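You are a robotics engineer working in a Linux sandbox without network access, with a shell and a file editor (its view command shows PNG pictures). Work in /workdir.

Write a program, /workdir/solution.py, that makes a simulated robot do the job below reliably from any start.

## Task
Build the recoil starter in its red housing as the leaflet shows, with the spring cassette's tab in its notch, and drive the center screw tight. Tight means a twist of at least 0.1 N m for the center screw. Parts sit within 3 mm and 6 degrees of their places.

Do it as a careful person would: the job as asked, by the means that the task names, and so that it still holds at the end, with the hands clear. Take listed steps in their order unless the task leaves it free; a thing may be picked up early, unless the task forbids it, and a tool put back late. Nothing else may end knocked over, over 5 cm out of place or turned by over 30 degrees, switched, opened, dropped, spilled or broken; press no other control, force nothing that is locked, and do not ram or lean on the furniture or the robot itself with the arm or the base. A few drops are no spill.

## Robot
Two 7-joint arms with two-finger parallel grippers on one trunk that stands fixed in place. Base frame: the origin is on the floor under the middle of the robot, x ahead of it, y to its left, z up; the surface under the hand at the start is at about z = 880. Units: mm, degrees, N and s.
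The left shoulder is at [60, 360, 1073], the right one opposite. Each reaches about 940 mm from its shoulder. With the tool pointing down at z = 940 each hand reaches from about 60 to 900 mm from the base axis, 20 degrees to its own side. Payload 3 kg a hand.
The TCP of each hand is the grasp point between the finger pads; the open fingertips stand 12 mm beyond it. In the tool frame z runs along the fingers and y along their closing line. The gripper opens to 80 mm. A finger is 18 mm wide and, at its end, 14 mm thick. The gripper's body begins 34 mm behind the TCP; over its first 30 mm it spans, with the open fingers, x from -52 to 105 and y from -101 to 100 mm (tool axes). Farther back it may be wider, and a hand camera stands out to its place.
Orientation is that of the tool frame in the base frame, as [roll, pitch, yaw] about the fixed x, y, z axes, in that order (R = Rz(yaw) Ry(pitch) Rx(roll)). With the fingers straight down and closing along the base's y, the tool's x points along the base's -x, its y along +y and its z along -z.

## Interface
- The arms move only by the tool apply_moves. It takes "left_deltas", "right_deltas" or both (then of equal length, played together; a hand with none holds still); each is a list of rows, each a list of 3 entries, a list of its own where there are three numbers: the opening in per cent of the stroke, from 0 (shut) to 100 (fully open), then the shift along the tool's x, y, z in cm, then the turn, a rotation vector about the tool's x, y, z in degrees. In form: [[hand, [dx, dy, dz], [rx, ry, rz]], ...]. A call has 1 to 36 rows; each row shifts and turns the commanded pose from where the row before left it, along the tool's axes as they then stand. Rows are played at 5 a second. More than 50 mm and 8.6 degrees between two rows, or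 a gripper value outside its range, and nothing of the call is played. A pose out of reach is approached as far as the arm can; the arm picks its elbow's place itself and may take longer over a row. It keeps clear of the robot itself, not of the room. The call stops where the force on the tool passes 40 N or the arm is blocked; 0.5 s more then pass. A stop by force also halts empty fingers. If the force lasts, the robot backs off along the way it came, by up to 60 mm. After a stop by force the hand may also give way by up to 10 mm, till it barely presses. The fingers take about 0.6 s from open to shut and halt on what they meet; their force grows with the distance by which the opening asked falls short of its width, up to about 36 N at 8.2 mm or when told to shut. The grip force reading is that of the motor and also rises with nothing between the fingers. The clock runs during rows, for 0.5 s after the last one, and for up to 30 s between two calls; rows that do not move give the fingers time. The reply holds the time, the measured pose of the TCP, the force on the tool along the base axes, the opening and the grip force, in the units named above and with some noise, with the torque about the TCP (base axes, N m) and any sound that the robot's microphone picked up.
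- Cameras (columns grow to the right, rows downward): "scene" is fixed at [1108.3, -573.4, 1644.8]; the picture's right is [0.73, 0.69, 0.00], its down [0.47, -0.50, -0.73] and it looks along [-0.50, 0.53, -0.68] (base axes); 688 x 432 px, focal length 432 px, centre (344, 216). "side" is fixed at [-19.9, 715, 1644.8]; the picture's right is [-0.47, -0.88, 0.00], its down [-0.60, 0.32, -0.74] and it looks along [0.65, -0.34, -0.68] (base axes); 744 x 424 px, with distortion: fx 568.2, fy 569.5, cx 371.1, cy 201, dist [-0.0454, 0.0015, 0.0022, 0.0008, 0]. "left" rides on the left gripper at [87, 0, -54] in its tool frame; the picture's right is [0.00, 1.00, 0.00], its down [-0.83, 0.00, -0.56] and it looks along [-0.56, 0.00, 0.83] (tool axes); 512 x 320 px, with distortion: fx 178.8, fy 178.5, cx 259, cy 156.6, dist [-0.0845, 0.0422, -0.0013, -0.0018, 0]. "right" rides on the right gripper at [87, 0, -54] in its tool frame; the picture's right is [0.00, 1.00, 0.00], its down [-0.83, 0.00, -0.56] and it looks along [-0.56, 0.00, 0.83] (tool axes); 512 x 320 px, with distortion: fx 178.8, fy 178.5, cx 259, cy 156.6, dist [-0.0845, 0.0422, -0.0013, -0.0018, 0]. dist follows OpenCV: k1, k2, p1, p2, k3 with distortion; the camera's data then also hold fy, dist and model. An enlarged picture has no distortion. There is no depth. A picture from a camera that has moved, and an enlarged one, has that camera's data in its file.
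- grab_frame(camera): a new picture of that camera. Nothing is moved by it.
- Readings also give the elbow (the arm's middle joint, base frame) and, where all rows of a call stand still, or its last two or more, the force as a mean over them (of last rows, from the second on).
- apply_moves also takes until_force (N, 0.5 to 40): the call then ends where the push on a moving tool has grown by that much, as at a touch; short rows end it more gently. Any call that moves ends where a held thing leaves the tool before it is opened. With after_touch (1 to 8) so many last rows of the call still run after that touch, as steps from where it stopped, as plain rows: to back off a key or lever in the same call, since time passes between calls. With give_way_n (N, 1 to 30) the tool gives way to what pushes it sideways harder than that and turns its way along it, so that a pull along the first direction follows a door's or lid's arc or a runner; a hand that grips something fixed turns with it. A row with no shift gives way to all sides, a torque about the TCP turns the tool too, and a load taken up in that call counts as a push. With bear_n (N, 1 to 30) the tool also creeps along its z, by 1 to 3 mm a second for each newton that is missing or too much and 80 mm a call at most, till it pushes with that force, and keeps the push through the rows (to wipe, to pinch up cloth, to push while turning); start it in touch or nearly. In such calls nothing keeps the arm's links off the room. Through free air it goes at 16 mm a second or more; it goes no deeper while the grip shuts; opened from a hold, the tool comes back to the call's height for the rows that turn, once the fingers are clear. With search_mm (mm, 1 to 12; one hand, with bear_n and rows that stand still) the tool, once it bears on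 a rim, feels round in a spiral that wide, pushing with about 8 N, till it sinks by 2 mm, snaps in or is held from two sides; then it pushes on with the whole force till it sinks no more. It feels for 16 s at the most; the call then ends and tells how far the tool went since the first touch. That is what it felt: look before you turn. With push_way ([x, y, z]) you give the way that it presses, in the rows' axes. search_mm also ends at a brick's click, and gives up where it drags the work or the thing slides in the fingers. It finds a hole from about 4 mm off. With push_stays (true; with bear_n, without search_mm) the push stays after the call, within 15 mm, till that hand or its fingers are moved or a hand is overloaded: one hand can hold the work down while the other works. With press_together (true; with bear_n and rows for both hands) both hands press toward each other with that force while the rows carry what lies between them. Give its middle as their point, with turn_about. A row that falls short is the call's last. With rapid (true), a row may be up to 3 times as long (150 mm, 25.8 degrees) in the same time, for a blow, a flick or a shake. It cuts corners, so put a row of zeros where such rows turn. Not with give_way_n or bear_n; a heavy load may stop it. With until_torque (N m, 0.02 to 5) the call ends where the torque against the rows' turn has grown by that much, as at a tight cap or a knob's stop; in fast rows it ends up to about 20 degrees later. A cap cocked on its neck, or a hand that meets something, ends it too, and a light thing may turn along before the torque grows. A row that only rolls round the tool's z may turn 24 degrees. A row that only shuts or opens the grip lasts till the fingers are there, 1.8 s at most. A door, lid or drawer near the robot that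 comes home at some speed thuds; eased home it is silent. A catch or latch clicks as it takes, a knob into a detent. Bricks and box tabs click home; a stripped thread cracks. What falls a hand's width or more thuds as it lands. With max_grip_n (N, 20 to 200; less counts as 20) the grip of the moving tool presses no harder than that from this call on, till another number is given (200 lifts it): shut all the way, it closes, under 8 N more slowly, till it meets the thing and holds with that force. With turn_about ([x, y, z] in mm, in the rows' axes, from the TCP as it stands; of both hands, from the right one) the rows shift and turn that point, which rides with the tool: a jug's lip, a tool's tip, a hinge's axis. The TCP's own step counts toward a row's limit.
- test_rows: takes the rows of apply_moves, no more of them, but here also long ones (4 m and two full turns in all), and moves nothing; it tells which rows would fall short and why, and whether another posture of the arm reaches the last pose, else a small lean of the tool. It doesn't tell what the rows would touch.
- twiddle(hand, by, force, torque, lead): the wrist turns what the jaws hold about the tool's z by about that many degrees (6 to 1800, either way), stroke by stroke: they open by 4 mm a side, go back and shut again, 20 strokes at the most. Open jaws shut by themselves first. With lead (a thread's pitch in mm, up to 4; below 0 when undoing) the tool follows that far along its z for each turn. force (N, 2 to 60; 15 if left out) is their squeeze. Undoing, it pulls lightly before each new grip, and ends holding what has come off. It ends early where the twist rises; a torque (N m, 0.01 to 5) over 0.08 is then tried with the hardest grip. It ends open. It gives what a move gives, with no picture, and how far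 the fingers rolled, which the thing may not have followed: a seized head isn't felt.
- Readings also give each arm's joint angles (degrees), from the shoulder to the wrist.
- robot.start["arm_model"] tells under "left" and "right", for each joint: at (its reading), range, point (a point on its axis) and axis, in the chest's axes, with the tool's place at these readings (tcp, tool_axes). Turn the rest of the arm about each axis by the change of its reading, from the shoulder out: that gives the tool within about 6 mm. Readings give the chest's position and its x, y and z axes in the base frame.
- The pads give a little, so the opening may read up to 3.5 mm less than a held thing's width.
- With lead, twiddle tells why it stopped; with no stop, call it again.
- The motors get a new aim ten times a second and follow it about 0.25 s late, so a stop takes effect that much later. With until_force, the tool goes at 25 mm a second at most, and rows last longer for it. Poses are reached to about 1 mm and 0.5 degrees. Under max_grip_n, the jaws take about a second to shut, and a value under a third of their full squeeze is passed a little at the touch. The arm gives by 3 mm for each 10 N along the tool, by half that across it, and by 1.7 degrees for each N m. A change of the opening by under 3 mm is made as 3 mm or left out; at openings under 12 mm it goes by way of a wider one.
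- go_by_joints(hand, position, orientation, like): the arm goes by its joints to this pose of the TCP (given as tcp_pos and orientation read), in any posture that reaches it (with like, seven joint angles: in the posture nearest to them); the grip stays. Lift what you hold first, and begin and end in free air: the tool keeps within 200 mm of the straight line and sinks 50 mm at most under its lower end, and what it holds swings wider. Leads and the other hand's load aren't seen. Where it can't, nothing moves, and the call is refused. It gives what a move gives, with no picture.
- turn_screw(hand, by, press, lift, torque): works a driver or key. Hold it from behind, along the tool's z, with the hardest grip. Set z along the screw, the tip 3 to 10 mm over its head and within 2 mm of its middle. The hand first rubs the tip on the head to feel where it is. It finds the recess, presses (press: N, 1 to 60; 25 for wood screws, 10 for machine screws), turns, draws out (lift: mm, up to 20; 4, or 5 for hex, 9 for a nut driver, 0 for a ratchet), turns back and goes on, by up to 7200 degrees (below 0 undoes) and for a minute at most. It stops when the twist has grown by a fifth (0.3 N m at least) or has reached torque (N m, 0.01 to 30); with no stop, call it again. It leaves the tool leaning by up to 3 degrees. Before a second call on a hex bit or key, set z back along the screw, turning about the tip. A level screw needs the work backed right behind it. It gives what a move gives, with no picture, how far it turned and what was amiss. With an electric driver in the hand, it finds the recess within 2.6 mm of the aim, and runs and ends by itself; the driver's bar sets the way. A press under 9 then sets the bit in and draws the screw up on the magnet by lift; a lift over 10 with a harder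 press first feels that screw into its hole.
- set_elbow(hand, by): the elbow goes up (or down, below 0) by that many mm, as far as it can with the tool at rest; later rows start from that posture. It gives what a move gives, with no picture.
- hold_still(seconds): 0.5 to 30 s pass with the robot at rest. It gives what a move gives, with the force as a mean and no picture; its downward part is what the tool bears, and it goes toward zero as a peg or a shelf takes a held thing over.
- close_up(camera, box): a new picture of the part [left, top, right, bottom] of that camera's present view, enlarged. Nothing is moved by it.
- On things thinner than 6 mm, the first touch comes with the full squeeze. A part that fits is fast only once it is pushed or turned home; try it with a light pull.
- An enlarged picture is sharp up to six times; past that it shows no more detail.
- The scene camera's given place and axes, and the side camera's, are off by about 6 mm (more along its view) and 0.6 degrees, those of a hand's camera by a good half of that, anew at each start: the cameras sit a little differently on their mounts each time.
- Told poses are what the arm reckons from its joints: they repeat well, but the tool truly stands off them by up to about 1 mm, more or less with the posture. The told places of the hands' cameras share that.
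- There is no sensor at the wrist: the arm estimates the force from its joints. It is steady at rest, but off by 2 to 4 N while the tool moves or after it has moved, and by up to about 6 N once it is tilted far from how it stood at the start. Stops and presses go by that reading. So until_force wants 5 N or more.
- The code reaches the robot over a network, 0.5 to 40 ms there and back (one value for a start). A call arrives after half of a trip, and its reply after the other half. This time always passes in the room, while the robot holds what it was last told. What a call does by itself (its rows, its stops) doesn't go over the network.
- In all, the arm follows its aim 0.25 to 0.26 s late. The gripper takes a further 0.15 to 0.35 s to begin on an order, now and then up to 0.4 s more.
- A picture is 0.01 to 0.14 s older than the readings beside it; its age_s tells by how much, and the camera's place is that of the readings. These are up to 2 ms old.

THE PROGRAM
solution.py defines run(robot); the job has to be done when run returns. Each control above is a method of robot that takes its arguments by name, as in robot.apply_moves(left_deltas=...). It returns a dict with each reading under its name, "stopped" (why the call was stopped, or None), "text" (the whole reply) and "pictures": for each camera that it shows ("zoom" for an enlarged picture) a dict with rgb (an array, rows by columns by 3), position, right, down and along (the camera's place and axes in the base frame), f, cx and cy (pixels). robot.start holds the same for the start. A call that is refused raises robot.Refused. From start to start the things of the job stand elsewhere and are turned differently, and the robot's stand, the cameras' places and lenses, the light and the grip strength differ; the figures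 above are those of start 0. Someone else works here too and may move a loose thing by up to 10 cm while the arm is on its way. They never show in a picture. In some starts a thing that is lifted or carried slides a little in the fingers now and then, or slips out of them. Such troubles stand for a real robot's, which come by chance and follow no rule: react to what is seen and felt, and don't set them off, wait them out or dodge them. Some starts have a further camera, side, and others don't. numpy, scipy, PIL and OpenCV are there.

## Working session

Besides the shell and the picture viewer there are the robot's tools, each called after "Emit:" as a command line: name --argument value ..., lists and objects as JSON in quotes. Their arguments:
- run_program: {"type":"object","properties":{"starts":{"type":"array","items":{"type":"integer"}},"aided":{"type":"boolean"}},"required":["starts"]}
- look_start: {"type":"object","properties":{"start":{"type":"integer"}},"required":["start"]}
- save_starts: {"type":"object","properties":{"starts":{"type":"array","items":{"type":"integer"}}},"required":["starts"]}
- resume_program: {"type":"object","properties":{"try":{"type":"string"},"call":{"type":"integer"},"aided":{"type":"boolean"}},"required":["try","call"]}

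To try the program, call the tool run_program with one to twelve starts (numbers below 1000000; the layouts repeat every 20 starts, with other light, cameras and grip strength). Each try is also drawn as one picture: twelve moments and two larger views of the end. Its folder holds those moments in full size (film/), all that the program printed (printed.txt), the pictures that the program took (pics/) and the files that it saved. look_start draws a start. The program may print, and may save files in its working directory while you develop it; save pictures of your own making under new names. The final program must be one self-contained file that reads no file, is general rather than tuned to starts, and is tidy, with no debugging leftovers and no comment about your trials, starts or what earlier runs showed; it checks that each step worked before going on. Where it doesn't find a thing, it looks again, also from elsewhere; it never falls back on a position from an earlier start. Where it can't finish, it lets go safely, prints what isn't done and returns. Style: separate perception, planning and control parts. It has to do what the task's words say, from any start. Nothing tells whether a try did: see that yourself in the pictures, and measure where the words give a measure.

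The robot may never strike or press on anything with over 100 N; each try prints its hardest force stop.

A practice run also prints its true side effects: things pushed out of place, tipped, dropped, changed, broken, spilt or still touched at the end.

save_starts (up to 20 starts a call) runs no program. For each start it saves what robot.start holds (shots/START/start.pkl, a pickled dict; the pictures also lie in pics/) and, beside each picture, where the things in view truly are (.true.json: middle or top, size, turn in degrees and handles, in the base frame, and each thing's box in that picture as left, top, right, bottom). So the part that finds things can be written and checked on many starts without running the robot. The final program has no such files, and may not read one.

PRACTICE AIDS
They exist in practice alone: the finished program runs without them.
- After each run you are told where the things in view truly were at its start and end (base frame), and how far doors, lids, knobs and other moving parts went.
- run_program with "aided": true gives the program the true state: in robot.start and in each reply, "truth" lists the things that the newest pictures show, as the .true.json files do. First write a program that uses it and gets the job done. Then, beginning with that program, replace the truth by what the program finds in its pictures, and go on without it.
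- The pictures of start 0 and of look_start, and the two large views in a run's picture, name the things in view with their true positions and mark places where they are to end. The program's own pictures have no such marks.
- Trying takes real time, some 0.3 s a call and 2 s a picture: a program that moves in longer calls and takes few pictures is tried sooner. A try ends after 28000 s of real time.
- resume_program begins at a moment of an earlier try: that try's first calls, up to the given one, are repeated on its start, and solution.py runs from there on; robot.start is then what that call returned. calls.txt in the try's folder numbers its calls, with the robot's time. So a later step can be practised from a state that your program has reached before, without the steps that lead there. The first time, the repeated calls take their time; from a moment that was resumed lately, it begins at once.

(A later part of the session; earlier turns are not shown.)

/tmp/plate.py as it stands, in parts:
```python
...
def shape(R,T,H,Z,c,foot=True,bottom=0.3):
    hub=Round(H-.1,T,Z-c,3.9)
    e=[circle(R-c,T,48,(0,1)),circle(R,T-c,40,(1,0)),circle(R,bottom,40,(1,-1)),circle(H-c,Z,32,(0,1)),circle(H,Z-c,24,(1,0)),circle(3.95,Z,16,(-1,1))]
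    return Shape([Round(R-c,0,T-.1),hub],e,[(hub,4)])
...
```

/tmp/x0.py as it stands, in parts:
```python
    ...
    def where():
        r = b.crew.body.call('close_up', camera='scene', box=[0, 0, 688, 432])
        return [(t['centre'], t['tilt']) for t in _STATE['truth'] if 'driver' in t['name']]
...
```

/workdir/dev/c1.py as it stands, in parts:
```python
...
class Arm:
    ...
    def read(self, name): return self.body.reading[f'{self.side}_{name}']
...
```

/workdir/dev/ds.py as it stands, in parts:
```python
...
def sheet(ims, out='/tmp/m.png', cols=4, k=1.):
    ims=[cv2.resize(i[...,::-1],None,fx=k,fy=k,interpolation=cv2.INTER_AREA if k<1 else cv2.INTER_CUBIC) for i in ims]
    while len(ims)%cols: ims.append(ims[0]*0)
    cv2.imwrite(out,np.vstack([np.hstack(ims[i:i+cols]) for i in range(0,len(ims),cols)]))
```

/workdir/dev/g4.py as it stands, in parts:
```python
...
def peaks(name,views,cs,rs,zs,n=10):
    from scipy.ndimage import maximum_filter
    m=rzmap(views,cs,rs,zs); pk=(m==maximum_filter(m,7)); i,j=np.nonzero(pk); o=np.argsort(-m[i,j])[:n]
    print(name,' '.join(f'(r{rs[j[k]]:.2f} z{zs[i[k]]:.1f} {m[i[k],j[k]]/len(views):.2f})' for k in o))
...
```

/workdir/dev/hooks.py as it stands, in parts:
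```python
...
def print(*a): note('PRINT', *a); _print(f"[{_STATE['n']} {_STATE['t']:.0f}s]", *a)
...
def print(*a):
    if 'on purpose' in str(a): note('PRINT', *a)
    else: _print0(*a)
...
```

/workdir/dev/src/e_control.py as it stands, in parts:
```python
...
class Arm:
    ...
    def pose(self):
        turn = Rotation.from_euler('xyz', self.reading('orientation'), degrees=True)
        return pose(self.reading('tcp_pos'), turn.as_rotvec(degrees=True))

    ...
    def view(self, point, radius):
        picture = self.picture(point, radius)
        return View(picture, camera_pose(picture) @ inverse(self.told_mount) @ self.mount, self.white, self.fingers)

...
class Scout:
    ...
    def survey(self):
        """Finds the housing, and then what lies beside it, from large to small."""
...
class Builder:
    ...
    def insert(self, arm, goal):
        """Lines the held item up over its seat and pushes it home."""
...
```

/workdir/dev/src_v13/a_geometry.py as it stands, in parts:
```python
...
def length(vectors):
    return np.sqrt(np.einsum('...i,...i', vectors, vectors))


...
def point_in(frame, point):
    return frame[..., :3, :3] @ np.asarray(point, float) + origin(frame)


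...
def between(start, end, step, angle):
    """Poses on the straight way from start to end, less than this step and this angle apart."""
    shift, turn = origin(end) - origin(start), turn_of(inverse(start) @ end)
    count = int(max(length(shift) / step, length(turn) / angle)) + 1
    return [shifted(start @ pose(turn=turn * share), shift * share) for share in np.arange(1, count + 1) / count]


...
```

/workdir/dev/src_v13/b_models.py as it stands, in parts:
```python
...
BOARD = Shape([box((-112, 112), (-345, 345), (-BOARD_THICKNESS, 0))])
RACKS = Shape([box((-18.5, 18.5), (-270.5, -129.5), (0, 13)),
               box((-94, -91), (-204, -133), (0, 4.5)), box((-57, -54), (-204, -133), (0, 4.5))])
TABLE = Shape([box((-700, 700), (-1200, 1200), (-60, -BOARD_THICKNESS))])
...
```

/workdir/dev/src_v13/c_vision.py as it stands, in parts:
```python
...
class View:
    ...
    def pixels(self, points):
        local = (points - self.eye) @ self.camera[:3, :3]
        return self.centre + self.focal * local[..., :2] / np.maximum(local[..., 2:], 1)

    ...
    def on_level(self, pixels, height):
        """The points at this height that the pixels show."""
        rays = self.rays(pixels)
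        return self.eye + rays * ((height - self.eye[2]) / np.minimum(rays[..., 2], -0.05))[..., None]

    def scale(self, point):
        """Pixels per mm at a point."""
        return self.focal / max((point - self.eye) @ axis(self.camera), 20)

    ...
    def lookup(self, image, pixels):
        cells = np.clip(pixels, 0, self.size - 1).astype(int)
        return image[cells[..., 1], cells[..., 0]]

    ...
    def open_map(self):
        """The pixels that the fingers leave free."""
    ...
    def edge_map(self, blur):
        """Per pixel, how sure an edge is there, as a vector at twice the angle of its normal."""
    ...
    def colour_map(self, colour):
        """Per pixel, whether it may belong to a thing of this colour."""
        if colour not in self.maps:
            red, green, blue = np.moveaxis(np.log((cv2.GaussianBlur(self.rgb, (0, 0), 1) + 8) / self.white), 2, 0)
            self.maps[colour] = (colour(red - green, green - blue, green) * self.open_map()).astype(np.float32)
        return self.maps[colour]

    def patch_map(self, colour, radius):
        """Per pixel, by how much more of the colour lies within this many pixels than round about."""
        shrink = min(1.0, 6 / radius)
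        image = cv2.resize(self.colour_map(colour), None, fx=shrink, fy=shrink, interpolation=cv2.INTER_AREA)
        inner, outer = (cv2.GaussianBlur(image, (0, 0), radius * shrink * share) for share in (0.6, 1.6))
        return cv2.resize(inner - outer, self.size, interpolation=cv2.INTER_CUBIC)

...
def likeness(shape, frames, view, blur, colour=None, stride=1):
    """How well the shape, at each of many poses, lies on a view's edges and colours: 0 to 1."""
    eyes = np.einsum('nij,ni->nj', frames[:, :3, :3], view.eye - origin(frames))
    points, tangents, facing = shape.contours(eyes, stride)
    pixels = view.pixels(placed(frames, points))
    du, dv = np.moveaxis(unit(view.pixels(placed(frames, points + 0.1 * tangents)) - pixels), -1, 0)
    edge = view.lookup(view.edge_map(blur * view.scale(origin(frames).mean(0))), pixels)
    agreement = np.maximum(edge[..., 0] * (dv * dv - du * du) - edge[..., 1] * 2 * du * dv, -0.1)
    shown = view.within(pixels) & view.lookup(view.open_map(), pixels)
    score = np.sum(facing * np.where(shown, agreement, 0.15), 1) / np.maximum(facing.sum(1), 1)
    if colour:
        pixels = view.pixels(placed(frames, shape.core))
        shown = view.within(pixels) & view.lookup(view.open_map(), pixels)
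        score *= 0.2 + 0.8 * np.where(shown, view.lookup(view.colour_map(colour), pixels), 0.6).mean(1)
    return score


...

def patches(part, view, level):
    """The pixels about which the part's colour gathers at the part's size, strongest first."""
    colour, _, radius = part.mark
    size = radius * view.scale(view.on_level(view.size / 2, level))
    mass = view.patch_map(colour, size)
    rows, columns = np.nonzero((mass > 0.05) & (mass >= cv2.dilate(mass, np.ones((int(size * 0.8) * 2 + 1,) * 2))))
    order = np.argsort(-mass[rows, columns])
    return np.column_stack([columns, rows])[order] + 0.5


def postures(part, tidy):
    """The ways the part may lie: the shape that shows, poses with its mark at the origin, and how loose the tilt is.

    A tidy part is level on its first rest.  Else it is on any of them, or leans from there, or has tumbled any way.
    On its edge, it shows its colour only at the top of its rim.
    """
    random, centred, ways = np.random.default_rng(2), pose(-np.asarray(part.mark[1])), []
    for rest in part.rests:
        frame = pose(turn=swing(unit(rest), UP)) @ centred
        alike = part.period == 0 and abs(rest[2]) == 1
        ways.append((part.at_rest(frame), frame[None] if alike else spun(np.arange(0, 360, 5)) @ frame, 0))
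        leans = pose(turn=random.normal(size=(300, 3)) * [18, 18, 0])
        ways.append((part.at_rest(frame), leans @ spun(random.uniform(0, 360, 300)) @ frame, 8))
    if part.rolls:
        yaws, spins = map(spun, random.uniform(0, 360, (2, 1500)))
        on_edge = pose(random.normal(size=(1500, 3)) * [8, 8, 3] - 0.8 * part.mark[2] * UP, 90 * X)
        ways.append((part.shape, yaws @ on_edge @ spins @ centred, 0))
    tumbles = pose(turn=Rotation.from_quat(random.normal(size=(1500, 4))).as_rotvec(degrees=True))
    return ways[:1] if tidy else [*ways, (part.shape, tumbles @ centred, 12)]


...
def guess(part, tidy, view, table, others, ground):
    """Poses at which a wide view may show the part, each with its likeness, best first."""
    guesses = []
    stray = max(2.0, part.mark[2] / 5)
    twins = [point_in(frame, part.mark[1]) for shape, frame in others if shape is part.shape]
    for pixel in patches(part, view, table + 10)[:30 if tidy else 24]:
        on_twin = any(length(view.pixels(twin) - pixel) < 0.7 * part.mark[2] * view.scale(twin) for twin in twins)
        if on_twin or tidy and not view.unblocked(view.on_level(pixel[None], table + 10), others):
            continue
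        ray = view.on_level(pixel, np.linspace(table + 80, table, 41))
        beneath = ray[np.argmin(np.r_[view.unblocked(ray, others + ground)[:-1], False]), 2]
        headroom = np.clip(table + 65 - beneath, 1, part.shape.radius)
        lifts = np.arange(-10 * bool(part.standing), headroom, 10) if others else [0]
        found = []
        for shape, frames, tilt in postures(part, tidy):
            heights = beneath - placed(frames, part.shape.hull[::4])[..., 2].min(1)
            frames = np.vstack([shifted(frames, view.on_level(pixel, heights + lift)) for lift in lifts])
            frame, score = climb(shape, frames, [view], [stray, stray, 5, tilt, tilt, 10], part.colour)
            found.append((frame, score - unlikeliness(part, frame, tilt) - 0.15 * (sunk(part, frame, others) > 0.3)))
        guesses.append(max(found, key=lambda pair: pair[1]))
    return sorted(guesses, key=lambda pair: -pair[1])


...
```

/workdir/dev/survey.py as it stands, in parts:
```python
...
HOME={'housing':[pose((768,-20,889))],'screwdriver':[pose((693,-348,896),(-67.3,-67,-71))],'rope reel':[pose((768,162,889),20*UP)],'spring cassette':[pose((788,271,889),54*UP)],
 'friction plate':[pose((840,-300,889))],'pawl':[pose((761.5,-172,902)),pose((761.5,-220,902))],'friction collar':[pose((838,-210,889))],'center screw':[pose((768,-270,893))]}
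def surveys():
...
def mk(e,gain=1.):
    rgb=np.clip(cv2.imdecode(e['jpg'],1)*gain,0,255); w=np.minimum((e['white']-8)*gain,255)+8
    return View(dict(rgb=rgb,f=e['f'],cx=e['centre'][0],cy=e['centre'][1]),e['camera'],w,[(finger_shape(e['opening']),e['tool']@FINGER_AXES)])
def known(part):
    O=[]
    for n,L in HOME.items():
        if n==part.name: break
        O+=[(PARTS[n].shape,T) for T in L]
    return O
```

View /tmp/m.png

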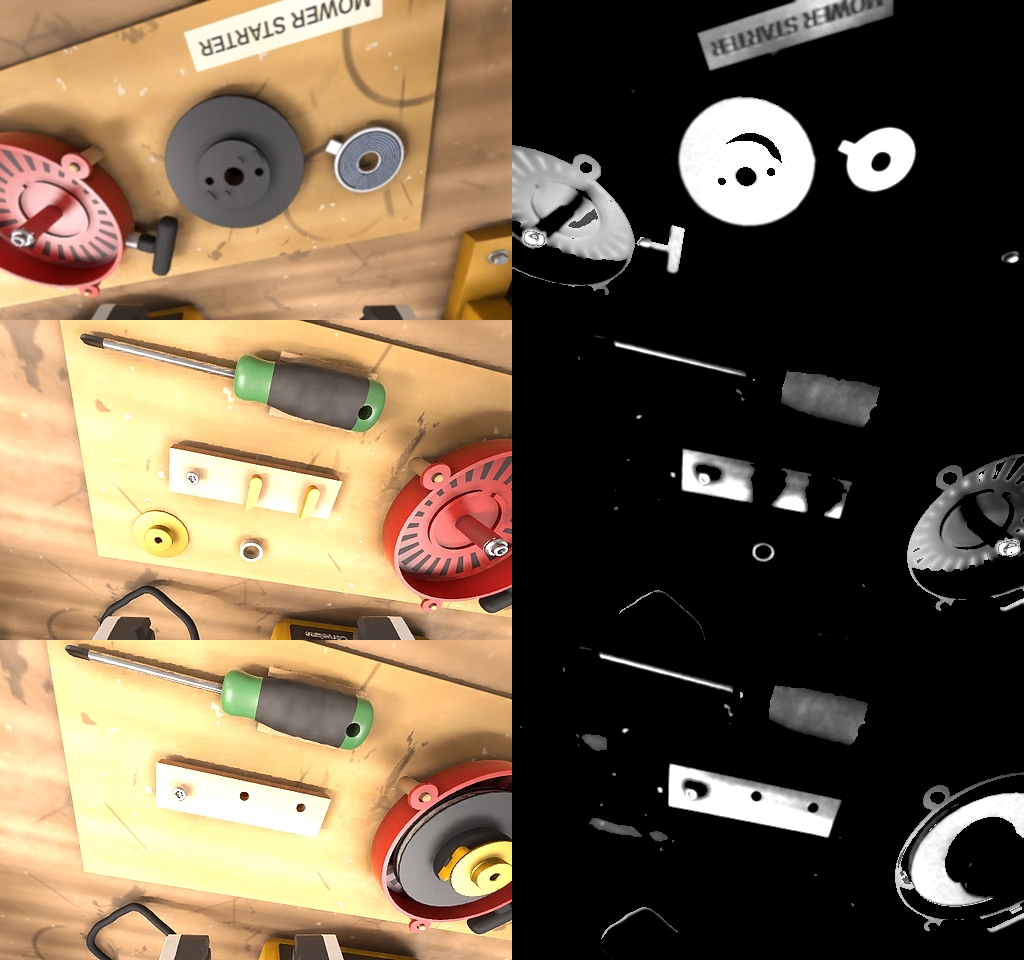

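```bash
cd /workdir; cat dev/hooks.py; grep -n "class Item" -A75 dev/src/d_plan.py; grep -n "def lookouts" -A14 dev/src/d_plan.py;  grep -n "def beside_reel" -B1 -A12 dev/src/d_plan.py; ls runs/*/log.pkl | wc -l; ls dev
```

```text
# ---- dev hooks ----
import pickle, time, traceback
np.set_printoptions(suppress=True, linewidth=190, precision=1)
LOG = []; EVENTS = []; _STATE = {'t': 0, 'n': 0}
def _v(T): return None if T is None else np.r_[origin(T), turn_of(T)].round(1).tolist()
def note(*a):
    line = f"[{_STATE['n']} {_STATE['t']:.0f}s] " + ' '.join(str(x) for x in a); EVENTS.append(line)
def _wrap(owner, name, after):
    old = getattr(owner, name) if isinstance(owner, type) else owner[name]
    def new(*a, **k):
        t0 = time.process_time()
        r = old(*a, **k); after(r, time.process_time() - t0, *a, **k); return r
    if isinstance(owner, type): setattr(owner, name, new)
    else: owner[name] = new
def _call(r, dt, body, control, **k):
    _STATE['t'] = r.get('time_s', _STATE['t']); _STATE['n'] += 1
    extra = [l[:130] for l in r['text'].split('\n') if not l.startswith(('stops so far', 'left_', 'right_', 'chest', 'time_s', 'left joints', 'right joints'))]
    if extra and control != 'close_up': note('   !', control, extra)
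    if control == 'close_up': _STATE['truth'] = [t for t in r.get('truth', []) if 'size' in t]
_wrap(Body, 'call', _call)
def _view(v, dt, arm, point, radius):
    import sys
    f = sys._getframe(2); tags = []
    while f and len(tags) < 8:
        if f.f_code.co_name not in ('new', '<listcomp>', 'views'): tags.append(f.f_code.co_name)
        f = f.f_back
    v.index = len(LOG)
    LOG.append(dict(jpg=cv2.imencode('.png', v.rgb.astype(np.uint8))[1], f=v.focal, centre=v.centre, camera=v.camera, white=v.white, tool=v.blinds[0][1] @ inverse(FINGER_AXES), opening=arm.opening,
                    side=arm.side, tags=tags, truth=_STATE.get('truth'), n=_STATE['n'], point=point, held=arm.hold and (arm.hold.item.part.name, arm.hold.frame)))
_wrap(Arm, 'view', _view)
_NAMES = {id(s): p.name + k for p in (HOUSING, CASSETTE, REEL, COLLAR, PAWL, PLATE, SCREW, DRIVER) for s, k in ((p.shape, ''), (p.standing, '*')) if s}
_NAMES[id(RIM)] = 'rim'
FITS = []
def _fitnote(kind):
    def after(r, dt, what, *a, **k):
        import sys
        if kind == 'identify': a = a[1:]
        views, frame, others, *a = a
        if kind != 'identify' and sys._getframe(2).f_code.co_name in ('track', 'identify', 'respun', 'likeliest'): return
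        name = what.name if isinstance(what, Part) else _NAMES[id(what)]
        FITS.append(dict(kind=kind, name=name, views=[v.index for v in views], frame=frame, others=[(_NAMES.get(id(s)), f) for s, f in others], args=() if kind == 'identify' else a, pose=r.pose, support=r.support, caller=sys._getframe(2).f_code.co_name))
        note(f'  #{len(FITS) - 1}', kind, name, sys._getframe(2).f_code.co_name, f'sup {r.support:.2f}', _v(r.pose), 'd', np.r_[origin(r.pose) - origin(frame), turn_of(r.pose @ inverse(frame))], f'{dt:.1f}s')
    return after
for _k in ('identify', 'track', 'refine'): _wrap(globals(), _k, _fitnote(_k))
_wrap(globals(), 'guess', lambda r, dt, part, tidy, view, *a: note('  guess', part.name, getattr(view, 'index', 'scene'), [(origin(f).round().tolist(), round(float(tilt_of(f))), round(float(s), 2)) for f, s in r[:3]], f'{dt:.1f}s'))
_wrap(globals(), 'calibrate', lambda r, dt, *a: note('calibrate', f'sup {r[2]:.2f}', r[1], _v(inverse(a[2]) @ r[0]), f'{dt:.1f}s'))
_wrap(Arm, 'settle', lambda r, dt, arm, tool, point=FINGERTIP * UP: note('    settled', point_in(arm.pose, point) - point_in(tool, point), turn_of(arm.pose @ inverse(tool))))
_wrap(Arm, 'grip', lambda r, dt, arm, gap, **k: gap == 0 and note("    grip", arm.opening, arm.reading("finger_force")))
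_wrap(Arm, 'play', lambda r, dt, arm, rows, *a, **k: 'bear_n' in k and note('    torque', arm.torque, 'yaw', azimuth(axis(arm.pose)).round(), 'tip', origin(arm.pose @ arm.hold.frame)))
_wrap(Builder, 'stroke', lambda r, dt, b, arm: note('STROKE', r, arm.torque, origin(arm.pose @ arm.hold.frame)))
_wrap(Builder, 'insert', lambda r, dt, b, arm, goal: note('INSERTED', arm.hold.item.part.name, origin(arm.pose @ arm.hold.frame) - origin(arm.hold.item.goal(arm.pose @ arm.hold.frame)), arm.reading('force')))
_wrap(Item, 'sits', lambda r, dt, item, **k: item.base and note('SITS', item.part.name, r, _v(inverse(item.goal(item.pose)) @ item.pose)))
_print = print
def print(*a): note('PRINT', *a); _print(f"[{_STATE['n']} {_STATE['t']:.0f}s]", *a)
_run = run
def run(robot):
    try: _run(robot)
    except Exception: note(traceback.format_exc()); _print(traceback.format_exc()[-900:])
    finally:
        pickle.dump(dict(views=LOG, fits=FITS), open('log.pkl', 'wb')); open('events.txt', 'w').write('\n'.join(EVENTS) + '\n')
def _tr(pl, item, r):
    if r is None: return None
    s = (r.side, r.width, _v(r.grasp), 'cost', round(float(r.cost), 1), 'goal', _v(r.goal), 'twist', pl.reach[r.side].twist(r.goal @ r.grasp).round())
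    return s + (('ONWARD', _tr(pl, item, r.onward)) if r.onward else ())
for _k in ('delivery', 'homing', 'nudge', 'removal'): _wrap(Planner, _k, lambda r, dt, pl, item, *a, _k=_k: note(_k.upper(), item.part.name, _tr(pl, item, r), f'{dt:.1f}s'))
_wrap(Builder, 'pass_on', lambda r, dt, *a: note('PASSED', r.side, r.opening))
_wrap(Builder, 'take', lambda r, dt, b, item, plan: note('TAKEN', item.part.name, r.side, np.round(r.reading('joint angles')), 'tilt', tilt_of(r.hold.source).round()))
_print0 = print
def print(*a):
    if 'on purpose' in str(a): note('PRINT', *a)
    else: _print0(*a)
_wrap(Builder, 'fetch', lambda r, dt, b, item, planning: item.part is DRIVER and note('FETCHED', _tr(b.planner, item, r[1])))
23:class Item:
24-    """One thing on the bench: its seat on another thing, and where it was last seen."""
25-    part: Part
26-    base: object = None
27-    seat: np.ndarray = None
28-    thread: float = 0               # how far it is screwed down from that seat
29-    pose: np.ndarray = None
30-    seated: bool = False
31-    doubtful: bool = False          # a look-alike would have shown as well
32-    fallen: bool = False            # it slipped from a hand, and has not been taken up since
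33-    buried: bool = False            # it fell in beside the reel
34-    perched: bool = False           # it slipped out over the screw, and may still stand in its head
35-    home: np.ndarray = None         # where it was first taken from
36-    whereabouts: np.ndarray = None  # where to begin searching when it is not at its pose
37-    refused: list = field(default_factory=list)  # tool poses from which it could not be taken
38-    nudged: list = field(default_factory=list)   # tool poses from which it was nudged
39-    mirages: list = field(default_factory=list)  # places where it seemed to be, but was not when the hand came
40-
41-    @property
42-    def untouched(self):
43-        return self.home is None and not self.refused
44-
45-    @property
46-    def middle(self):
47-        return point_in(self.pose, self.part.shape.middle)
48-
49-    def goal(self, like, exact=False):
50-        """Its seated pose; of equivalent ones, the one nearest to the given pose.
51-
52-        The exact one is where it would be if its base sat just right, too.
53-        """
54-        base = self.base
55-        goal = (base.goal(base.pose) if exact and base.base else base.pose) @ self.seat
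56-        spin = azimuth((inverse(goal) @ levelled(like))[:3, 0])
57-        period = self.part.period
58-        return goal @ spun(round(spin / period) * period if period else spin)
59-
60-    def forget_if_doubtful(self):
61-        if self.pose is not None and self.doubtful:
62-            self.mirages.append(self.middle)
63-            self.pose = None
64-
65-    def at_home(self):
66-        away = length(self.middle - point_in(self.home, self.part.shape.middle))
67-        return away < 20 and angle_between(axis(self.pose), axis(self.home)) < 12
68-
69-    def sits(self, shift=2, turn=4):
70-        if self.base is None:
71-            return True
72-        goal = self.goal(self.pose)
73-        away = self.middle - point_in(goal, self.part.shape.middle)
74-        away[2] -= np.clip(away[2], -self.thread, 0)
75-        return length(away) < shift and difference(goal, self.pose)[1] < turn and self.base.sits()
76-
77-
78-class Bench:
79-    """The things of the job, in the leaflet's order."""
80-
81-    def __init__(self):
82-        self.housing = Item(HOUSING, seated=True)
83-        self.cassette = Item(CASSETTE, self.housing, pose(5 * UP))
84-        self.reel = Item(REEL, self.housing, pose(15 * UP))
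85-        self.collar = Item(COLLAR, self.housing, pose(38 * UP))
86-        self.pawls = [Item(PAWL, self.reel, spun(spin) @ pose([*-PAWL_HOLE, 22.75])) for spin in (0, 180)]
87-        self.plate = Item(PLATE, self.housing, pose(48 * UP))
88-        self.screw = Item(SCREW, self.plate, pose(3 * UP), thread=6)
89-        self.driver = Item(DRIVER)
90-        self.layers = [[self.cassette], [self.reel], [self.collar, *self.pawls], [self.plate], [self.screw]]
91-        self.steps = sum(self.layers, [])
92-        self.items = [self.housing, *self.steps, self.driver]
93-
94-    @property
95-    def level(self):
96-        """The height of the board."""
97-        return TABLE_HEIGHT if self.housing.pose is None else origin(self.housing.pose)[2]
98-
445:    def lookouts(self, centre):
446-        """Places over which to search, from the centre outward, as far as an arm gets."""
447-        offsets = lattice((0, -150, -300), (0, -190, 190, -380, 380, -570, 570), (0,))
448-        spots = offsets + [*centre[:2], self.bench.level]
449-        spots = [spot for spot in spots if spot[0] > 350 and abs(self.beyond(spot, SIDE_ROOM)) < 130]
450-        return sorted(spots, key=lambda spot: length((spot - centre)[:2]))
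451-
452-    def viewpoint(self, side, point, height, aside):
453-        """A tool pose for a view of the point, turned round it as far as it takes to see past the housing's wall."""
454-        reach, housing = self.reach[side], self.bench.housing.pose
455-        height = max(self.bench.level + height, self.bench.ceiling) + FINGERTIP
456-        tools = [reach.viewpoint(point, height, aside, turn) for turn in (0, 40, -40, 80, -80, 120, -120, 160, -160)]
457-        around = point + 4 * heading(np.arange(0, 360, 90))
458-        for tool in tools if housing is not None else ():
459-            local = inverse(housing) @ tool
147-
148:    def beside_reel(self, item, frame):
149-        """Whether the item in this pose lies in the gap round the reel, too deep for the fingers."""
150-        if not self.reel.seated or item in self.layers[0] + self.layers[1]:
151-            return False
152-        points = placed(inverse(self.housing.pose) @ frame, item.part.shape.hull)
153-        return (length(points.mean(0)[:2]) < WALL.radius - 4
154-                and points[:, 2].min() < FLANGE_TOP - 4 and points[:, 2].max() < FLANGE_TOP + 6)
155-
156-    def is_twin(self, item, frame):
157-        """Whether another part of the item's kind is known to be at this pose."""
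158-        middle = point_in(frame, item.part.shape.middle)
159-        return any(length(point_in(other, shape.middle) - middle) < 8
160-                   for shape, other in self.besides(item) if shape is item.part.shape)
215
ba1.pkl
ba2.pkl
base.py
bench.pkl
brief.sh
build.sh
c1.py
cal.pkl
cal0.pkl
carry.py
clean_v11.py
drops.py
dropset.py
ds.py
e1.py
e10.py
e2.py
e3.py
e4.py
e5.py
e6.py
e7.py
e8.py
e9.py
edit.py
ev.sh
fall.py
g1.py
g2.py
g3.py
g4.py
gaps.py
geo.py
hooks.py
lib.py
mkbench.py
mkdrop.sh
mkgap.sh
par.py
pecks.py
perch.py
plans.py
resume.py
runbench.py
slides.py
src
src_v1
src_v10
src_v11
src_v12
src_v13
src_v2
src_v3
src_v4
src_v5
src_v6
src_v7
src_v8
src_v9
strokes.py
survey.py
```

```bash
cd /workdir; cat dev/survey.py | head -50; sed -n 98,147p dev/src/d_plan.py; grep -n "def in_reach" -A10 dev/src/d_plan.py; grep -n "def screw_shape" -A14 dev/src/b_models.py; grep -n "^BOARD\|^TABLE\|^RACK" -A3 dev/src/b_models.py
```

```text
exec(open('/workdir/dev/dropset.py').read())
HOME={'housing':[pose((768,-20,889))],'screwdriver':[pose((693,-348,896),(-67.3,-67,-71))],'rope reel':[pose((768,162,889),20*UP)],'spring cassette':[pose((788,271,889),54*UP)],
 'friction plate':[pose((840,-300,889))],'pawl':[pose((761.5,-172,902)),pose((761.5,-220,902))],'friction collar':[pose((838,-210,889))],'center screw':[pose((768,-270,893))]}
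def surveys():
    if os.path.exists('/tmp/surveys.pkl'): return pickle.load(open('/tmp/surveys.pkl','rb'))
    out={}
    for d in sorted(glob.glob('runs/0*_start*')):
        try: r=Run(d[5:]); r.views[5]['tags']
        except Exception: continue
        W=[e for e in r.views if e['tags'][:2]==['overview','survey'] or e['tags'][0]=='survey']
        if len(W)<2: continue
        near={}
        for f in r.fits:
            if f['kind']=='identify' and f['name'] in HOME:
                for j,T in enumerate(HOME[f['name']]):
                    if difference(T,f['pose'])[0]<4: near.setdefault((f['name'],j),([r.views[i] for i in f['views']],f['frame']))
        out[int(d.split('start')[1])]=dict(name=r.name,wide=W[:2],near=near)
    pickle.dump(out,open('/tmp/surveys.pkl','wb')); return out
def mk(e,gain=1.):
    rgb=np.clip(cv2.imdecode(e['jpg'],1)*gain,0,255); w=np.minimum((e['white']-8)*gain,255)+8
    return View(dict(rgb=rgb,f=e['f'],cx=e['centre'][0],cy=e['centre'][1]),e['camera'],w,[(finger_shape(e['opening']),e['tool']@FINGER_AXES)])
def known(part):
    O=[]
    for n,L in HOME.items():
        if n==part.name: break
        O+=[(PARTS[n].shape,T) for T in L]
    return O

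    @property
    def table(self):
        return self.level - BOARD_THICKNESS * (self.housing.pose is not None)

    @property
    def top(self):
        """The height of what is built so far."""
        return max((origin(item.pose)[2] + item.part.shape.hull[:, 2].max() for item in self.items
                    if item.seated and item.pose is not None), default=self.level + CLEAR_HEIGHT)

    @property
    def ceiling(self):
        """The height at which a hand passes everything; a part that has fallen may stand on end in the housing."""
        tops = [(self.top if item.perched else self.level + 10) + 2 * item.part.shape.radius
                for item in self.items if item.fallen and not item.seated]
        return max([self.top, *tops]) + 10

    @property
    def ground(self):
        """The shapes and poses of the board and the table, once the housing has shown where they are."""
        return [] if self.housing.pose is None else self.fixtures(BOARD, RACKS, TABLE)

    @property
    def thread_left(self):
        """The gap between the screw's head and the plate."""
        return max(0.0, origin(self.screw.pose)[2] + HEAD_UNDERSIDE - origin(self.plate.pose)[2] - PLATE_TOP)

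    @property
    def exposed(self):
        """The seated parts that others do not cover."""
        covers = {self.cassette: [self.reel], self.reel: self.pawls, **dict.fromkeys(self.layers[2], [self.plate])}
        covered = [item for item, others in covers.items() if all(other.seated for other in others)]
        return [item for item in self.steps if item.seated and item not in covered]

    def fixtures(self, *shapes):
        """These shapes that go with the board, each with its pose."""
        return [(shape, levelled(self.housing.pose)) for shape in shapes]

    def above(self, item):
        """The parts that go in over this one, topmost first."""
        index = [item in layer for layer in self.layers].index(True)
        return sum(self.layers[index + 1:], [])[::-1]

    def may_be_inside(self, item):
        """Whether the item has been handled and is not known to be out of the housing."""
        if item.home is None:
            return False
        return item.pose is None or length((item.middle - origin(self.housing.pose))[:2]) < WALL.radius

403:    def in_reach(self, part, frame):
404-        """Whether a hand, leaning outward if it must, may get to the part in this pose."""
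405-        point = point_in(frame, part.shape.middle)
406-        margin = max(reach.margin(pointing_down(point)) for reach in self.reach.values())
407-        return point[0] > 300 and abs(self.beyond(point, SIDE_ROOM)) < 170 and margin + part.shape.radius / 2 > -35
408-
409-    @property
410-    def straight_ahead(self):
411-        return np.mean([reach.shoulder + 0.9 * reach.span * X for reach in self.reach.values()], 0)
412-
413-    @property
131:def screw_shape(with_shank):
132-    """The origin is at the tip."""
133-    head, shank = Round(5.38, 13.7, 17.3), Round(2.9, 0, 13.7)
134-    edges = [circle(4.39, 17.8, 24), circle(5.38, 13.7, 24, (1, -1))]
135-    if with_shank:
136-        return Shape([head, shank], edges + [circle(2.5, 0.1, 14, (1, -1))], [(head, 4), (shank, 10)])
137-    return Shape([head], edges, [(head, 4)])
138-
139-
140-def driver_shape():
141-    """The origin is at the tip; z runs up the shaft."""
142-    flanks = [(Round(2.9, 4, 14.7), 10), (Round(2.7, 14.7, 100), 16), (Round(12.5, 106, 124), 8),
143-              (Round(15.3, 138, 146), 2), (Round(16.1, 156, 194), 14)]
144-    solids = [Round(2.4, 0.8, 100), Round(11.8, 101, 205), Round(15.3, 140, 200)]
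145-    edges = [circle(1, 0.6, 6, (1, -1)), circle(2.6, 14.75, 8, (1, 0)),
150:BOARD_THICKNESS = 9.0
151-# In the housing's frame: the board that it is pegged to, the rack and the screwdriver's rails on that, and the table.
152:BOARD = Shape([box((-112, 112), (-345, 345), (-BOARD_THICKNESS, 0))])
153:RACKS = Shape([box((-18.5, 18.5), (-270.5, -129.5), (0, 13)),
154-               box((-94, -91), (-204, -133), (0, 4.5)), box((-57, -54), (-204, -133), (0, 4.5))])
155:TABLE = Shape([box((-700, 700), (-1200, 1200), (-60, -BOARD_THICKNESS))])
156-# A hand also keeps from under the housing's ears, and from beyond the board's ends, where tall things may stand.
157-KEEP_OUT = Shape([*(Round(10, 0, 34, centre=centre) for centre in EARS.values()),
158-                  *(box((-200, 200), span, (20, 400)) for span in ((405, 600), (-600, -405)))])
```

```bash
cd /workdir; rm -f /tmp/surveys.pkl; cat > /tmp/a.py <<'EOF'
__name__='x'; exec(open('/workdir/dev/survey.py').read())
S=surveys(); print(len(S))
tiles=[]
rows=[]
for s,d in sorted(S.items()):
    v=mk(d['wide'][1])
    p=v.pixels(np.array([[768,-270,909.5]]))[0]; q=v.pixels(np.array([[768,-245,902]]))[0]
    rack=v.rgb[int(q[1])-2:int(q[1])+3,int(q[0])-2:int(q[0])+3].reshape(-1,3).mean(0)
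    rows.append((rack[2],s,v,p,rack))
rows.sort(key=lambda r:-r[0])
for _,s,v,p,rack in rows[:40]:
    u,w=int(p[0]),int(p[1])
    im=cv2.resize(np.clip(v.rgb[w-16:w+16,u-16:u+16],0,255).astype(np.uint8),None,fx=4,fy=4,interpolation=cv2.INTER_NEAREST)
    cv2.putText(im,str(s),(2,12),0,0.45,(0,0,255),1)
    tiles.append(im); 
for _,s,v,p,rack in rows[:14]+rows[-3:]: print(s,rack,v.white)
sheet(tiles,cols=8)
EOF
OMP_NUM_THREADS=1 python /tmp/a.py
```

```text
143
136 [254.64 254.8  242.72] [220.  231.5 239. ]
107 [254.56 254.56 238.4 ] [200.  207.  216.5]
156 [254.44 254.4  238.08] [233.5 226.5 222. ]
128 [254.56 254.76 237.08] [241. 250. 257.]
8 [254.84 254.76 227.16] [252.  260.5 250. ]
133 [254.28 254.28 225.92] [237.  245.5 263. ]
125 [253.96 253.84 222.48] [179. 174. 177.]
31 [254.56 254.76 221.12] [226.5 232.5 232. ]
132 [254.96 254.92 220.88] [191.5 209.  215. ]
79 [254.84 254.84 220.24] [227.5 224.5 224.5]
88 [253.8  253.84 210.52] [208. 213. 212.]
102 [254.64 247.28 210.32] [200.  220.5 233.5]
70 [254.72 244.32 208.  ] [202.  214.  220.5]
152 [254.4  243.4  207.36] [180.  188.  197.5]
116 [196.92 164.96 129.84] [180.  193.5 199.5]
124 [198.24 162.92 125.48] [176.  175.5 175. ]
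155 [229.6  160.04 116.08] [167. 138. 126.]
```

View /tmp/m.png

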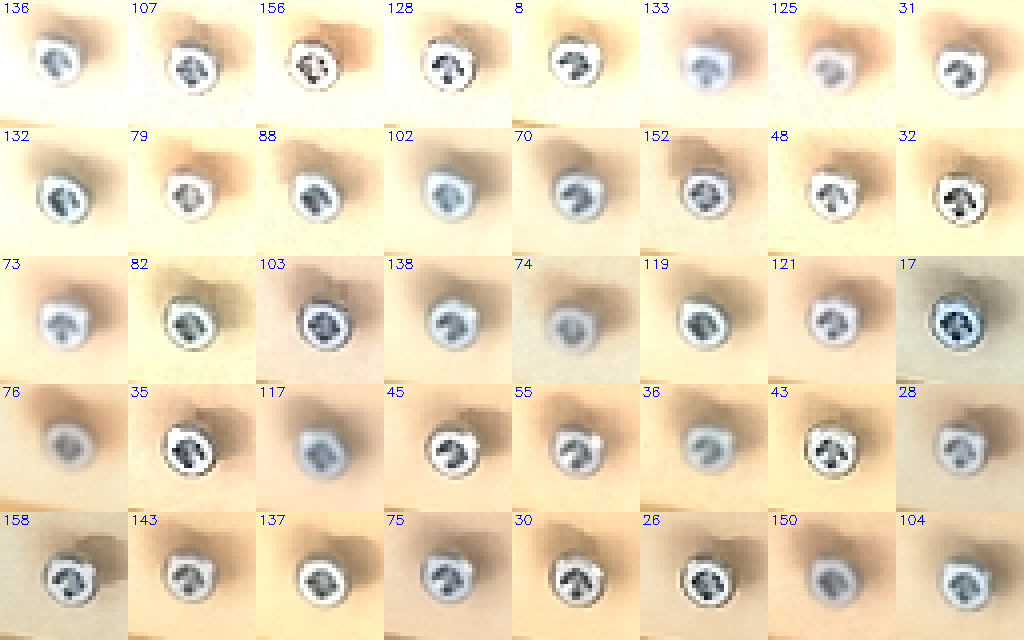

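```bash
cd /workdir; cat > dev/spot.py <<'EOF'
__name__='x'; exec(open('/workdir/dev/survey.py').read())
S=surveys()
G=[(s,pose((768,-20,889))) for s in (BOARD,RACKS,TABLE)]
def ranks(name,starts,gain):
    part=PARTS[name]; out=[]
    for s in starts:
        v=mk(S[s]['wide'][0 if name in('rope reel','spring cassette') else 1],gain)
        g=guess(part,True,v,880,known(part),G)
        hit=[(i,sc) for i,(T,sc) in enumerate(g) if any(length((point_in(T,part.shape.middle)-point_in(H,part.shape.middle))[:2])<10 for H in HOME[name])]
        out.append((s,*(hit[0] if hit else (99,0))))
    return out
def bright(s,k=1):
    return mk(S[s]['wide'][k]).rgb.mean()
ORDER=sorted(S,key=lambda s:-bright(s))
def report(name,starts,gains):
    for gain in gains:
        R=ranks(name,starts,gain); sc=np.array([r[2] for r in R])
        print(name,gain,'median',np.median(sc).round(2),'weak',[(s,i,round(float(c),2)) for s,i,c in R if c<0.4 or i>2],flush=True)
EOF
cat > /tmp/a.py <<'EOF'
exec(open('/workdir/dev/spot.py').read())
report('center screw',ORDER[:30],(1,1.15,1.3,1.5))
report('center screw',ORDER[-15:],(1,.7))
EOF
cat > /tmp/b.py <<'EOF'
exec(open('/workdir/dev/spot.py').read())
for n in ('friction collar','friction plate','pawl','screwdriver'):
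    report(n,ORDER[:14],(1,1.15,1.3))
O2=sorted(S,key=lambda s:-bright(s,0))
for n in ('rope reel','spring cassette'):
    report(n,O2[:14],(1,1.15,1.3))
EOF
export OMP_NUM_THREADS=1; python /tmp/a.py > /tmp/a.out 2>&1 & python /tmp/b.py; wait; cat /tmp/a.out
```

```text
friction collar 1 median 0.65 weak [(32, 99, 0.0)]
friction collar 1.15 median 0.61 weak [(156, 99, 0.0), (136, 99, 0.0), (79, 99, 0.0), (32, 99, 0.0)]
friction collar 1.3 median 0.0 weak [(8, 99, 0.0), (156, 99, 0.0), (136, 99, 0.0), (128, 99, 0.0), (107, 99, 0.0), (79, 99, 0.0), (125, 99, 0.0), (133, 99, 0.0), (31, 99, 0.0), (132, 99, 0.0), (88, 99, 0.0), (102, 99, 0.0)]
friction plate 1 median 0.68 weak []
friction plate 1.15 median 0.65 weak []
friction plate 1.3 median 0.64 weak []
pawl 1 median 0.65 weak []
pawl 1.15 median 0.55 weak [(156, 5, 0.42)]
pawl 1.3 median 0.43 weak [(156, 12, 0.29), (136, 8, 0.29), (128, 3, 0.39), (107, 9, 0.27), (79, 7, 0.39), (125, 12, 0.35), (132, 2, 0.32)]
screwdriver 1 median 0.68 weak []
screwdriver 1.15 median 0.68 weak []
screwdriver 1.3 median 0.68 weak []
rope reel 1 median 0.75 weak []
rope reel 1.15 median 0.73 weak []
rope reel 1.3 median 0.75 weak []
spring cassette 1 median 0.73 weak [(132, 99, 0.0)]
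spring cassette 1.15 median 0.73 weak []
spring cassette 1.3 median 0.72 weak []
center screw 1 median 0.57 weak [(156, 5, 0.19)]
center screw 1.15 median 0.49 weak [(8, 8, 0.15), (156, 99, 0.0), (136, 0, 0.36), (128, 99, 0.0), (79, 8, 0.13), (125, 8, 0.18), (133, 10, 0.15), (31, 5, 0.2), (48, 99, 0.0), (32, 4, 0.21)]
center screw 1.3 median 0.19 weak [(8, 13, 0.15), (156, 9, 0.19), (136, 99, 0.0), (128, 99, 0.0), (107, 99, 0.0), (79, 99, 0.0), (125, 11, 0.17), (133, 9, 0.19), (31, 99, 0.0), (88, 99, 0.0), (48, 7, 0.19), (32, 9, 0.16), (102, 0, 0.37), (73, 11, 0.13), (82, 9, 0.19), (70, 11, 0.14), (121, 3, 0.2), (119, 99, 0.0), (138, 7, 0.14), (76, 7, 0.19)]
center screw 1.5 median 0.0 weak [(8, 99, 0.0), (156, 99, 0.0), (136, 99, 0.0), (128, 99, 0.0), (107, 99, 0.0), (79, 99, 0.0), (125, 99, 0.0), (133, 99, 0.0), (31, 99, 0.0), (132, 99, 0.0), (88, 5, 0.19), (48, 10, 0.18), (32, 99, 0.0), (102, 99, 0.0), (73, 99, 0.0), (152, 6, 0.2), (82, 99, 0.0), (70, 7, 0.18), (121, 9, 0.19), (119, 99, 0.0), (138, 99, 0.0), (43, 99, 0.0), (55, 5, 0.21), (74, 99, 0.0), (35, 12, 0.16), (76, 13, 0.19), (154, 6, 0.2), (72, 7, 0.18), (45, 99, 0.0)]
center screw 1 median 0.6 weak []
center screw 0.7 median 0.6 weak []
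```

```bash
cd /workdir; cat > /tmp/a.py <<'EOF'
exec(open('/workdir/dev/spot.py').read())
ims=[]
for s,k,g,col in ((32,1,1,bright_ivory),(136,1,1.15,bright_ivory),(132,0,1,bright_steel)):
    v=mk(S[s]['wide'][k],g); print(S[s]['name'],v.white)
    ims.append(np.clip(v.rgb,0,255).astype(np.uint8))
    ims.append((np.dstack([v.colour_map(col)]*3)*255).astype(np.uint8))
sheet(ims,cols=2)
EOF
OMP_NUM_THREADS=1 python /tmp/a.py; grep -h "guess spring\|guess friction collar" runs/*_start132/events.txt runs/*_start32/events.txt | cut -c1-170 | head
```

```text
033_start32 [218.5 214.  206.5]
059_start136 [251.8 263.  263. ]
058_start132 [177. 193. 197.]
[33 42s]   guess spring cassette 3 [([791.0, 272.0, 887.0], 0, 0.74), ([668.0, 240.0, 900.0], 0, 0.2), ([685.0, 179.0, 871.0], 0, 0.19)] 0.3s
[33 42s]   guess spring cassette 4 [([768.0, -267.0, 889.0], 0, 0.16), ([771.0, -199.0, 885.0], 0, 0.13)] 0.1s
[50 65s]   guess friction collar 3 [([959.0, 424.0, 867.0], 0, 0.33), ([680.0, 239.0, 864.0], 0, 0.3), ([684.0, 268.0, 877.0], 0, 0.29)] 0.4s
[50 65s]   guess friction collar 4 [([843.0, -210.0, 885.0], 0, 0.64), ([770.0, -270.0, 891.0], 0, 0.33), ([764.0, -242.0, 920.0], 0, 0.19)] 0.2s
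[91 122s]   guess spring cassette 27 [([773.0, 98.0, 915.0], 0, 0.72), ([755.0, 40.0, 963.0], 90, 0.35), ([720.0, 158.0, 916.0], 90, 0.33)] 3.0s
[264 356s]   guess friction collar 81 [([822.0, -158.0, 874.0], 0, 0.78), ([760.0, -276.0, 907.0], 62, 0.5), ([795.0, -63.0, 937.0], 90, 0.46)] 2.0s
[36 47s]   guess spring cassette 3 [([788.0, 273.0, 889.0], 0, 0.73), ([664.0, 241.0, 896.0], 0, 0.2), ([667.0, 185.0, 895.0], 0, 0.19)] 0.5s
[36 47s]   guess spring cassette 4 [([767.0, -266.0, 893.0], 0, 0.16), ([772.0, -200.0, 878.0], 0, 0.13)] 0.2s
[53 72s]   guess friction collar 3 [([680.0, 173.0, 915.0], 0, 0.31), ([947.0, 421.0, 874.0], 0, 0.3), ([680.0, 197.0, 915.0], 0, 0.25)] 0.7s
[53 72s]   guess friction collar 4 [([841.0, -209.0, 887.0], 0, 0.69), ([767.0, -270.0, 897.0], 0, 0.34), ([760.0, -243.0, 929.0], 0, 0.21)] 0.9s
```

View /tmp/m.png

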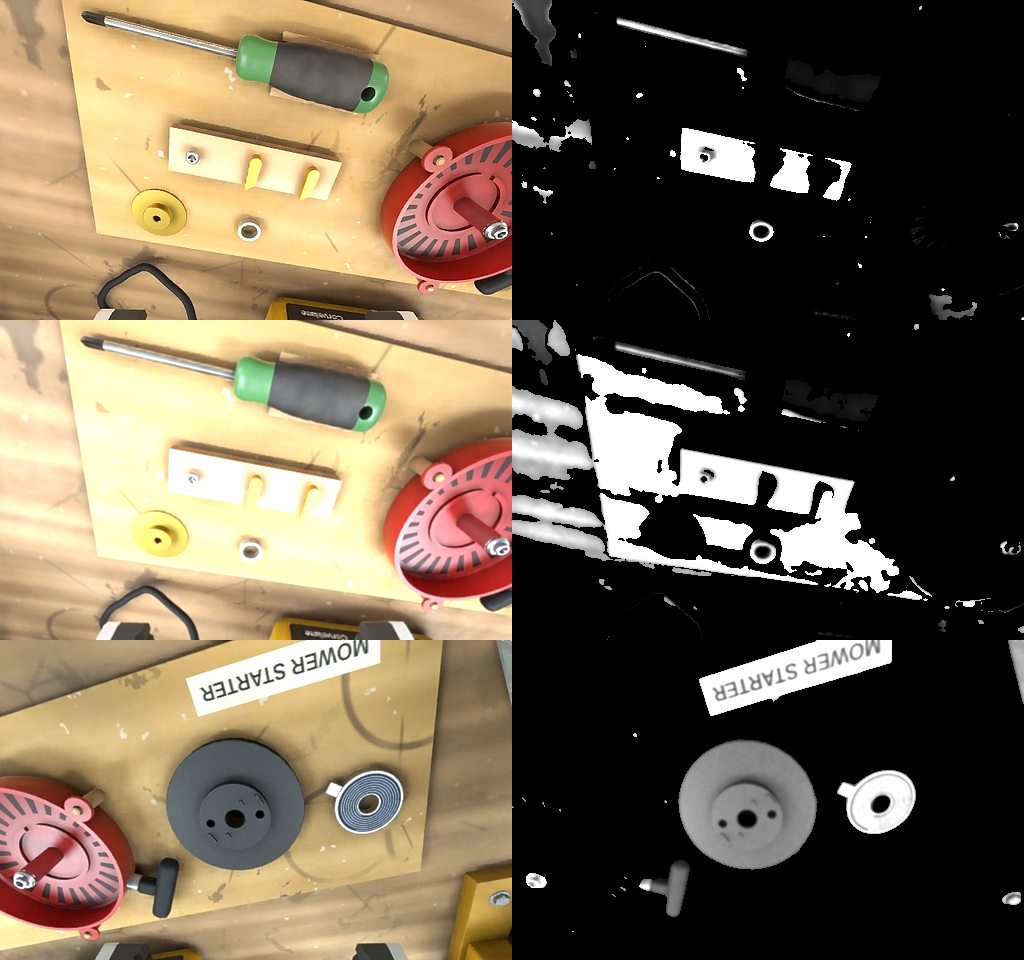

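```bash
cd /workdir; cat > /tmp/ed.py <<'EOF'
import sys; sys.path.insert(0,'/workdir/dev'); from edit import *
sub('c','''    def patch_map(self, colour, radius):
        """Per pixel, by how much more of the colour lies within this many pixels than round about."""
        shrink = min(1.0, 6 / radius)
        image = cv2.resize(self.colour_map(colour), None, fx=shrink, fy=shrink, interpolation=cv2.INTER_AREA)
''','''    def glare_map(self):
        """The pixels that are too bright to tell their colour."""
        if 'glare' not in self.maps:
            self.maps['glare'] = np.median(self.rgb, 2) > 250
        return self.maps['glare']

    def patch_map(self, colour, radius):
        """Per pixel, by how much more of the colour lies within this many pixels than round about.

        With no colour, it is the edges that count.
        """
        image = self.colour_map(colour) if colour else length(self.edge_map(1)) * self.open_map()
        shrink = min(1.0, 6 / radius)
        image = cv2.resize(image, None, fx=shrink, fy=shrink, interpolation=cv2.INTER_AREA)
''')
sub('c','''        score *= 0.2 + 0.8 * np.where(shown, view.lookup(view.colour_map(colour), pixels), 0.6).mean(1)
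''','''        tint = np.maximum(view.lookup(view.colour_map(colour), pixels), 0.7 * view.lookup(view.glare_map(), pixels))
        score *= 0.2 + 0.8 * np.where(shown, tint, 0.6).mean(1)
''')
between('c','def patches(part, view, level):','def postures(','''def peaks(mass, radius):
    """The pixels at which a patch map is higher than within this radius, highest first."""
    rows, columns = np.nonzero((mass > 0.05) & (mass >= cv2.dilate(mass, np.ones((int(radius) * 2 + 1,) * 2))))
    return np.column_stack([columns, rows])[np.argsort(-mass[rows, columns])] + 0.5


def patches(part, view, level, count):
    """The pixels about which the part's colour gathers at the part's size; in a glare, those where edges do, too."""
    colour, _, radius = part.mark
    size = radius * view.scale(view.on_level(view.size / 2, level))
    coloured, edged = (peaks(view.patch_map(cue, size), 0.8 * size) for cue in (colour, None))
    glare = cv2.GaussianBlur(view.glare_map().astype(np.float32), (0, 0), 2 * size)
    return [*coloured[:count], *edged[view.lookup(glare, edged) > 0.2][:count // 2]]


''')
sub('c','for pixel in patches(part, view, table + 10)[:30 if tidy else 24]:','for pixel in patches(part, view, table + 10, 30 if tidy else 24):')
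EOF
python /tmp/ed.py; sed -n '/^def peaks/,/^def postures/p' dev/src/c_vision.py
python - <<'EOF'
s=open('/workdir/dev/spot.py').read()
s=s.replace("length((point_in(T,part.shape.middle)-point_in(H,part.shape.middle))[:2])<10","length(v.pixels(point_in(T,part.shape.middle))-v.pixels(point_in(H,part.shape.middle)))<10")
open('/workdir/dev/spot.py','w').write(s)
EOF
cat > /tmp/a.py <<'EOF'
exec(open('/workdir/dev/spot.py').read())
report('center screw',ORDER[:30],(1,1.15,1.3,1.5))
EOF
cat > /tmp/b.py <<'EOF'
exec(open('/workdir/dev/spot.py').read())
for n in ('friction collar','friction plate','pawl','screwdriver'):
    report(n,ORDER[:14],(1,1.15,1.3))
O2=sorted(S,key=lambda s:-bright(s,0))
for n in ('rope reel','spring cassette'):
    report(n,O2[:14],(1,1.15,1.3))
EOF
export OMP_NUM_THREADS=1; python /tmp/a.py > /tmp/a.out 2>&1 & python /tmp/b.py; wait; cat /tmp/a.out
```

```text
def peaks(mass, radius):
    """The pixels at which a patch map is higher than within this radius, highest first."""
    rows, columns = np.nonzero((mass > 0.05) & (mass >= cv2.dilate(mass, np.ones((int(radius) * 2 + 1,) * 2))))
    return np.column_stack([columns, rows])[np.argsort(-mass[rows, columns])] + 0.5


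def patches(part, view, level, count):
    """The pixels about which the part's colour gathers at the part's size; in a glare, those where edges do, too."""
    colour, _, radius = part.mark
    size = radius * view.scale(view.on_level(view.size / 2, level))
    coloured, edged = (peaks(view.patch_map(cue, size), 0.8 * size) for cue in (colour, None))
    glare = cv2.GaussianBlur(view.glare_map().astype(np.float32), (0, 0), 2 * size)
    return [*coloured[:count], *edged[view.lookup(glare, edged) > 0.2][:count // 2]]


def postures(part, tidy):
friction collar 1 median 0.66 weak []
friction collar 1.15 median 0.63 weak []
friction collar 1.3 median 0.57 weak []
friction plate 1 median 0.68 weak []
friction plate 1.15 median 0.65 weak []
friction plate 1.3 median 0.65 weak []
pawl 1 median 0.65 weak []
pawl 1.15 median 0.55 weak []
pawl 1.3 median 0.48 weak [(136, 4, 0.41), (79, 7, 0.42), (125, 14, 0.36)]
screwdriver 1 median 0.68 weak []
screwdriver 1.15 median 0.68 weak []
screwdriver 1.3 median 0.68 weak []
rope reel 1 median 0.75 weak []
rope reel 1.15 median 0.73 weak []
rope reel 1.3 median 0.75 weak []
spring cassette 1 median 0.73 weak [(132, 99, 0.0)]
spring cassette 1.15 median 0.73 weak []
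spring cassette 1.3 median 0.72 weak []
center screw 1 median 0.57 weak []
center screw 1.15 median 0.52 weak [(136, 0, 0.36), (125, 0, 0.34), (133, 1, 0.35)]
center screw 1.3 median 0.44 weak [(8, 0, 0.39), (136, 1, 0.37), (107, 0, 0.39), (79, 0, 0.37), (125, 3, 0.27), (133, 0, 0.39), (31, 0, 0.39), (48, 0, 0.34), (102, 0, 0.37), (73, 0, 0.32)]
center screw 1.5 median 0.35 weak [(8, 0, 0.34), (156, 0, 0.36), (136, 99, 0.0), (107, 0, 0.35), (79, 99, 0.0), (125, 99, 0.0), (133, 99, 0.0), (31, 0, 0.33), (132, 0, 0.37), (88, 0, 0.33), (48, 0, 0.34), (102, 0, 0.34), (73, 2, 0.31), (152, 1, 0.35), (82, 0, 0.39), (70, 1, 0.33), (121, 2, 0.29), (138, 0, 0.38), (55, 0, 0.37), (74, 0, 0.32), (76, 3, 0.34), (154, 1, 0.31)]
```

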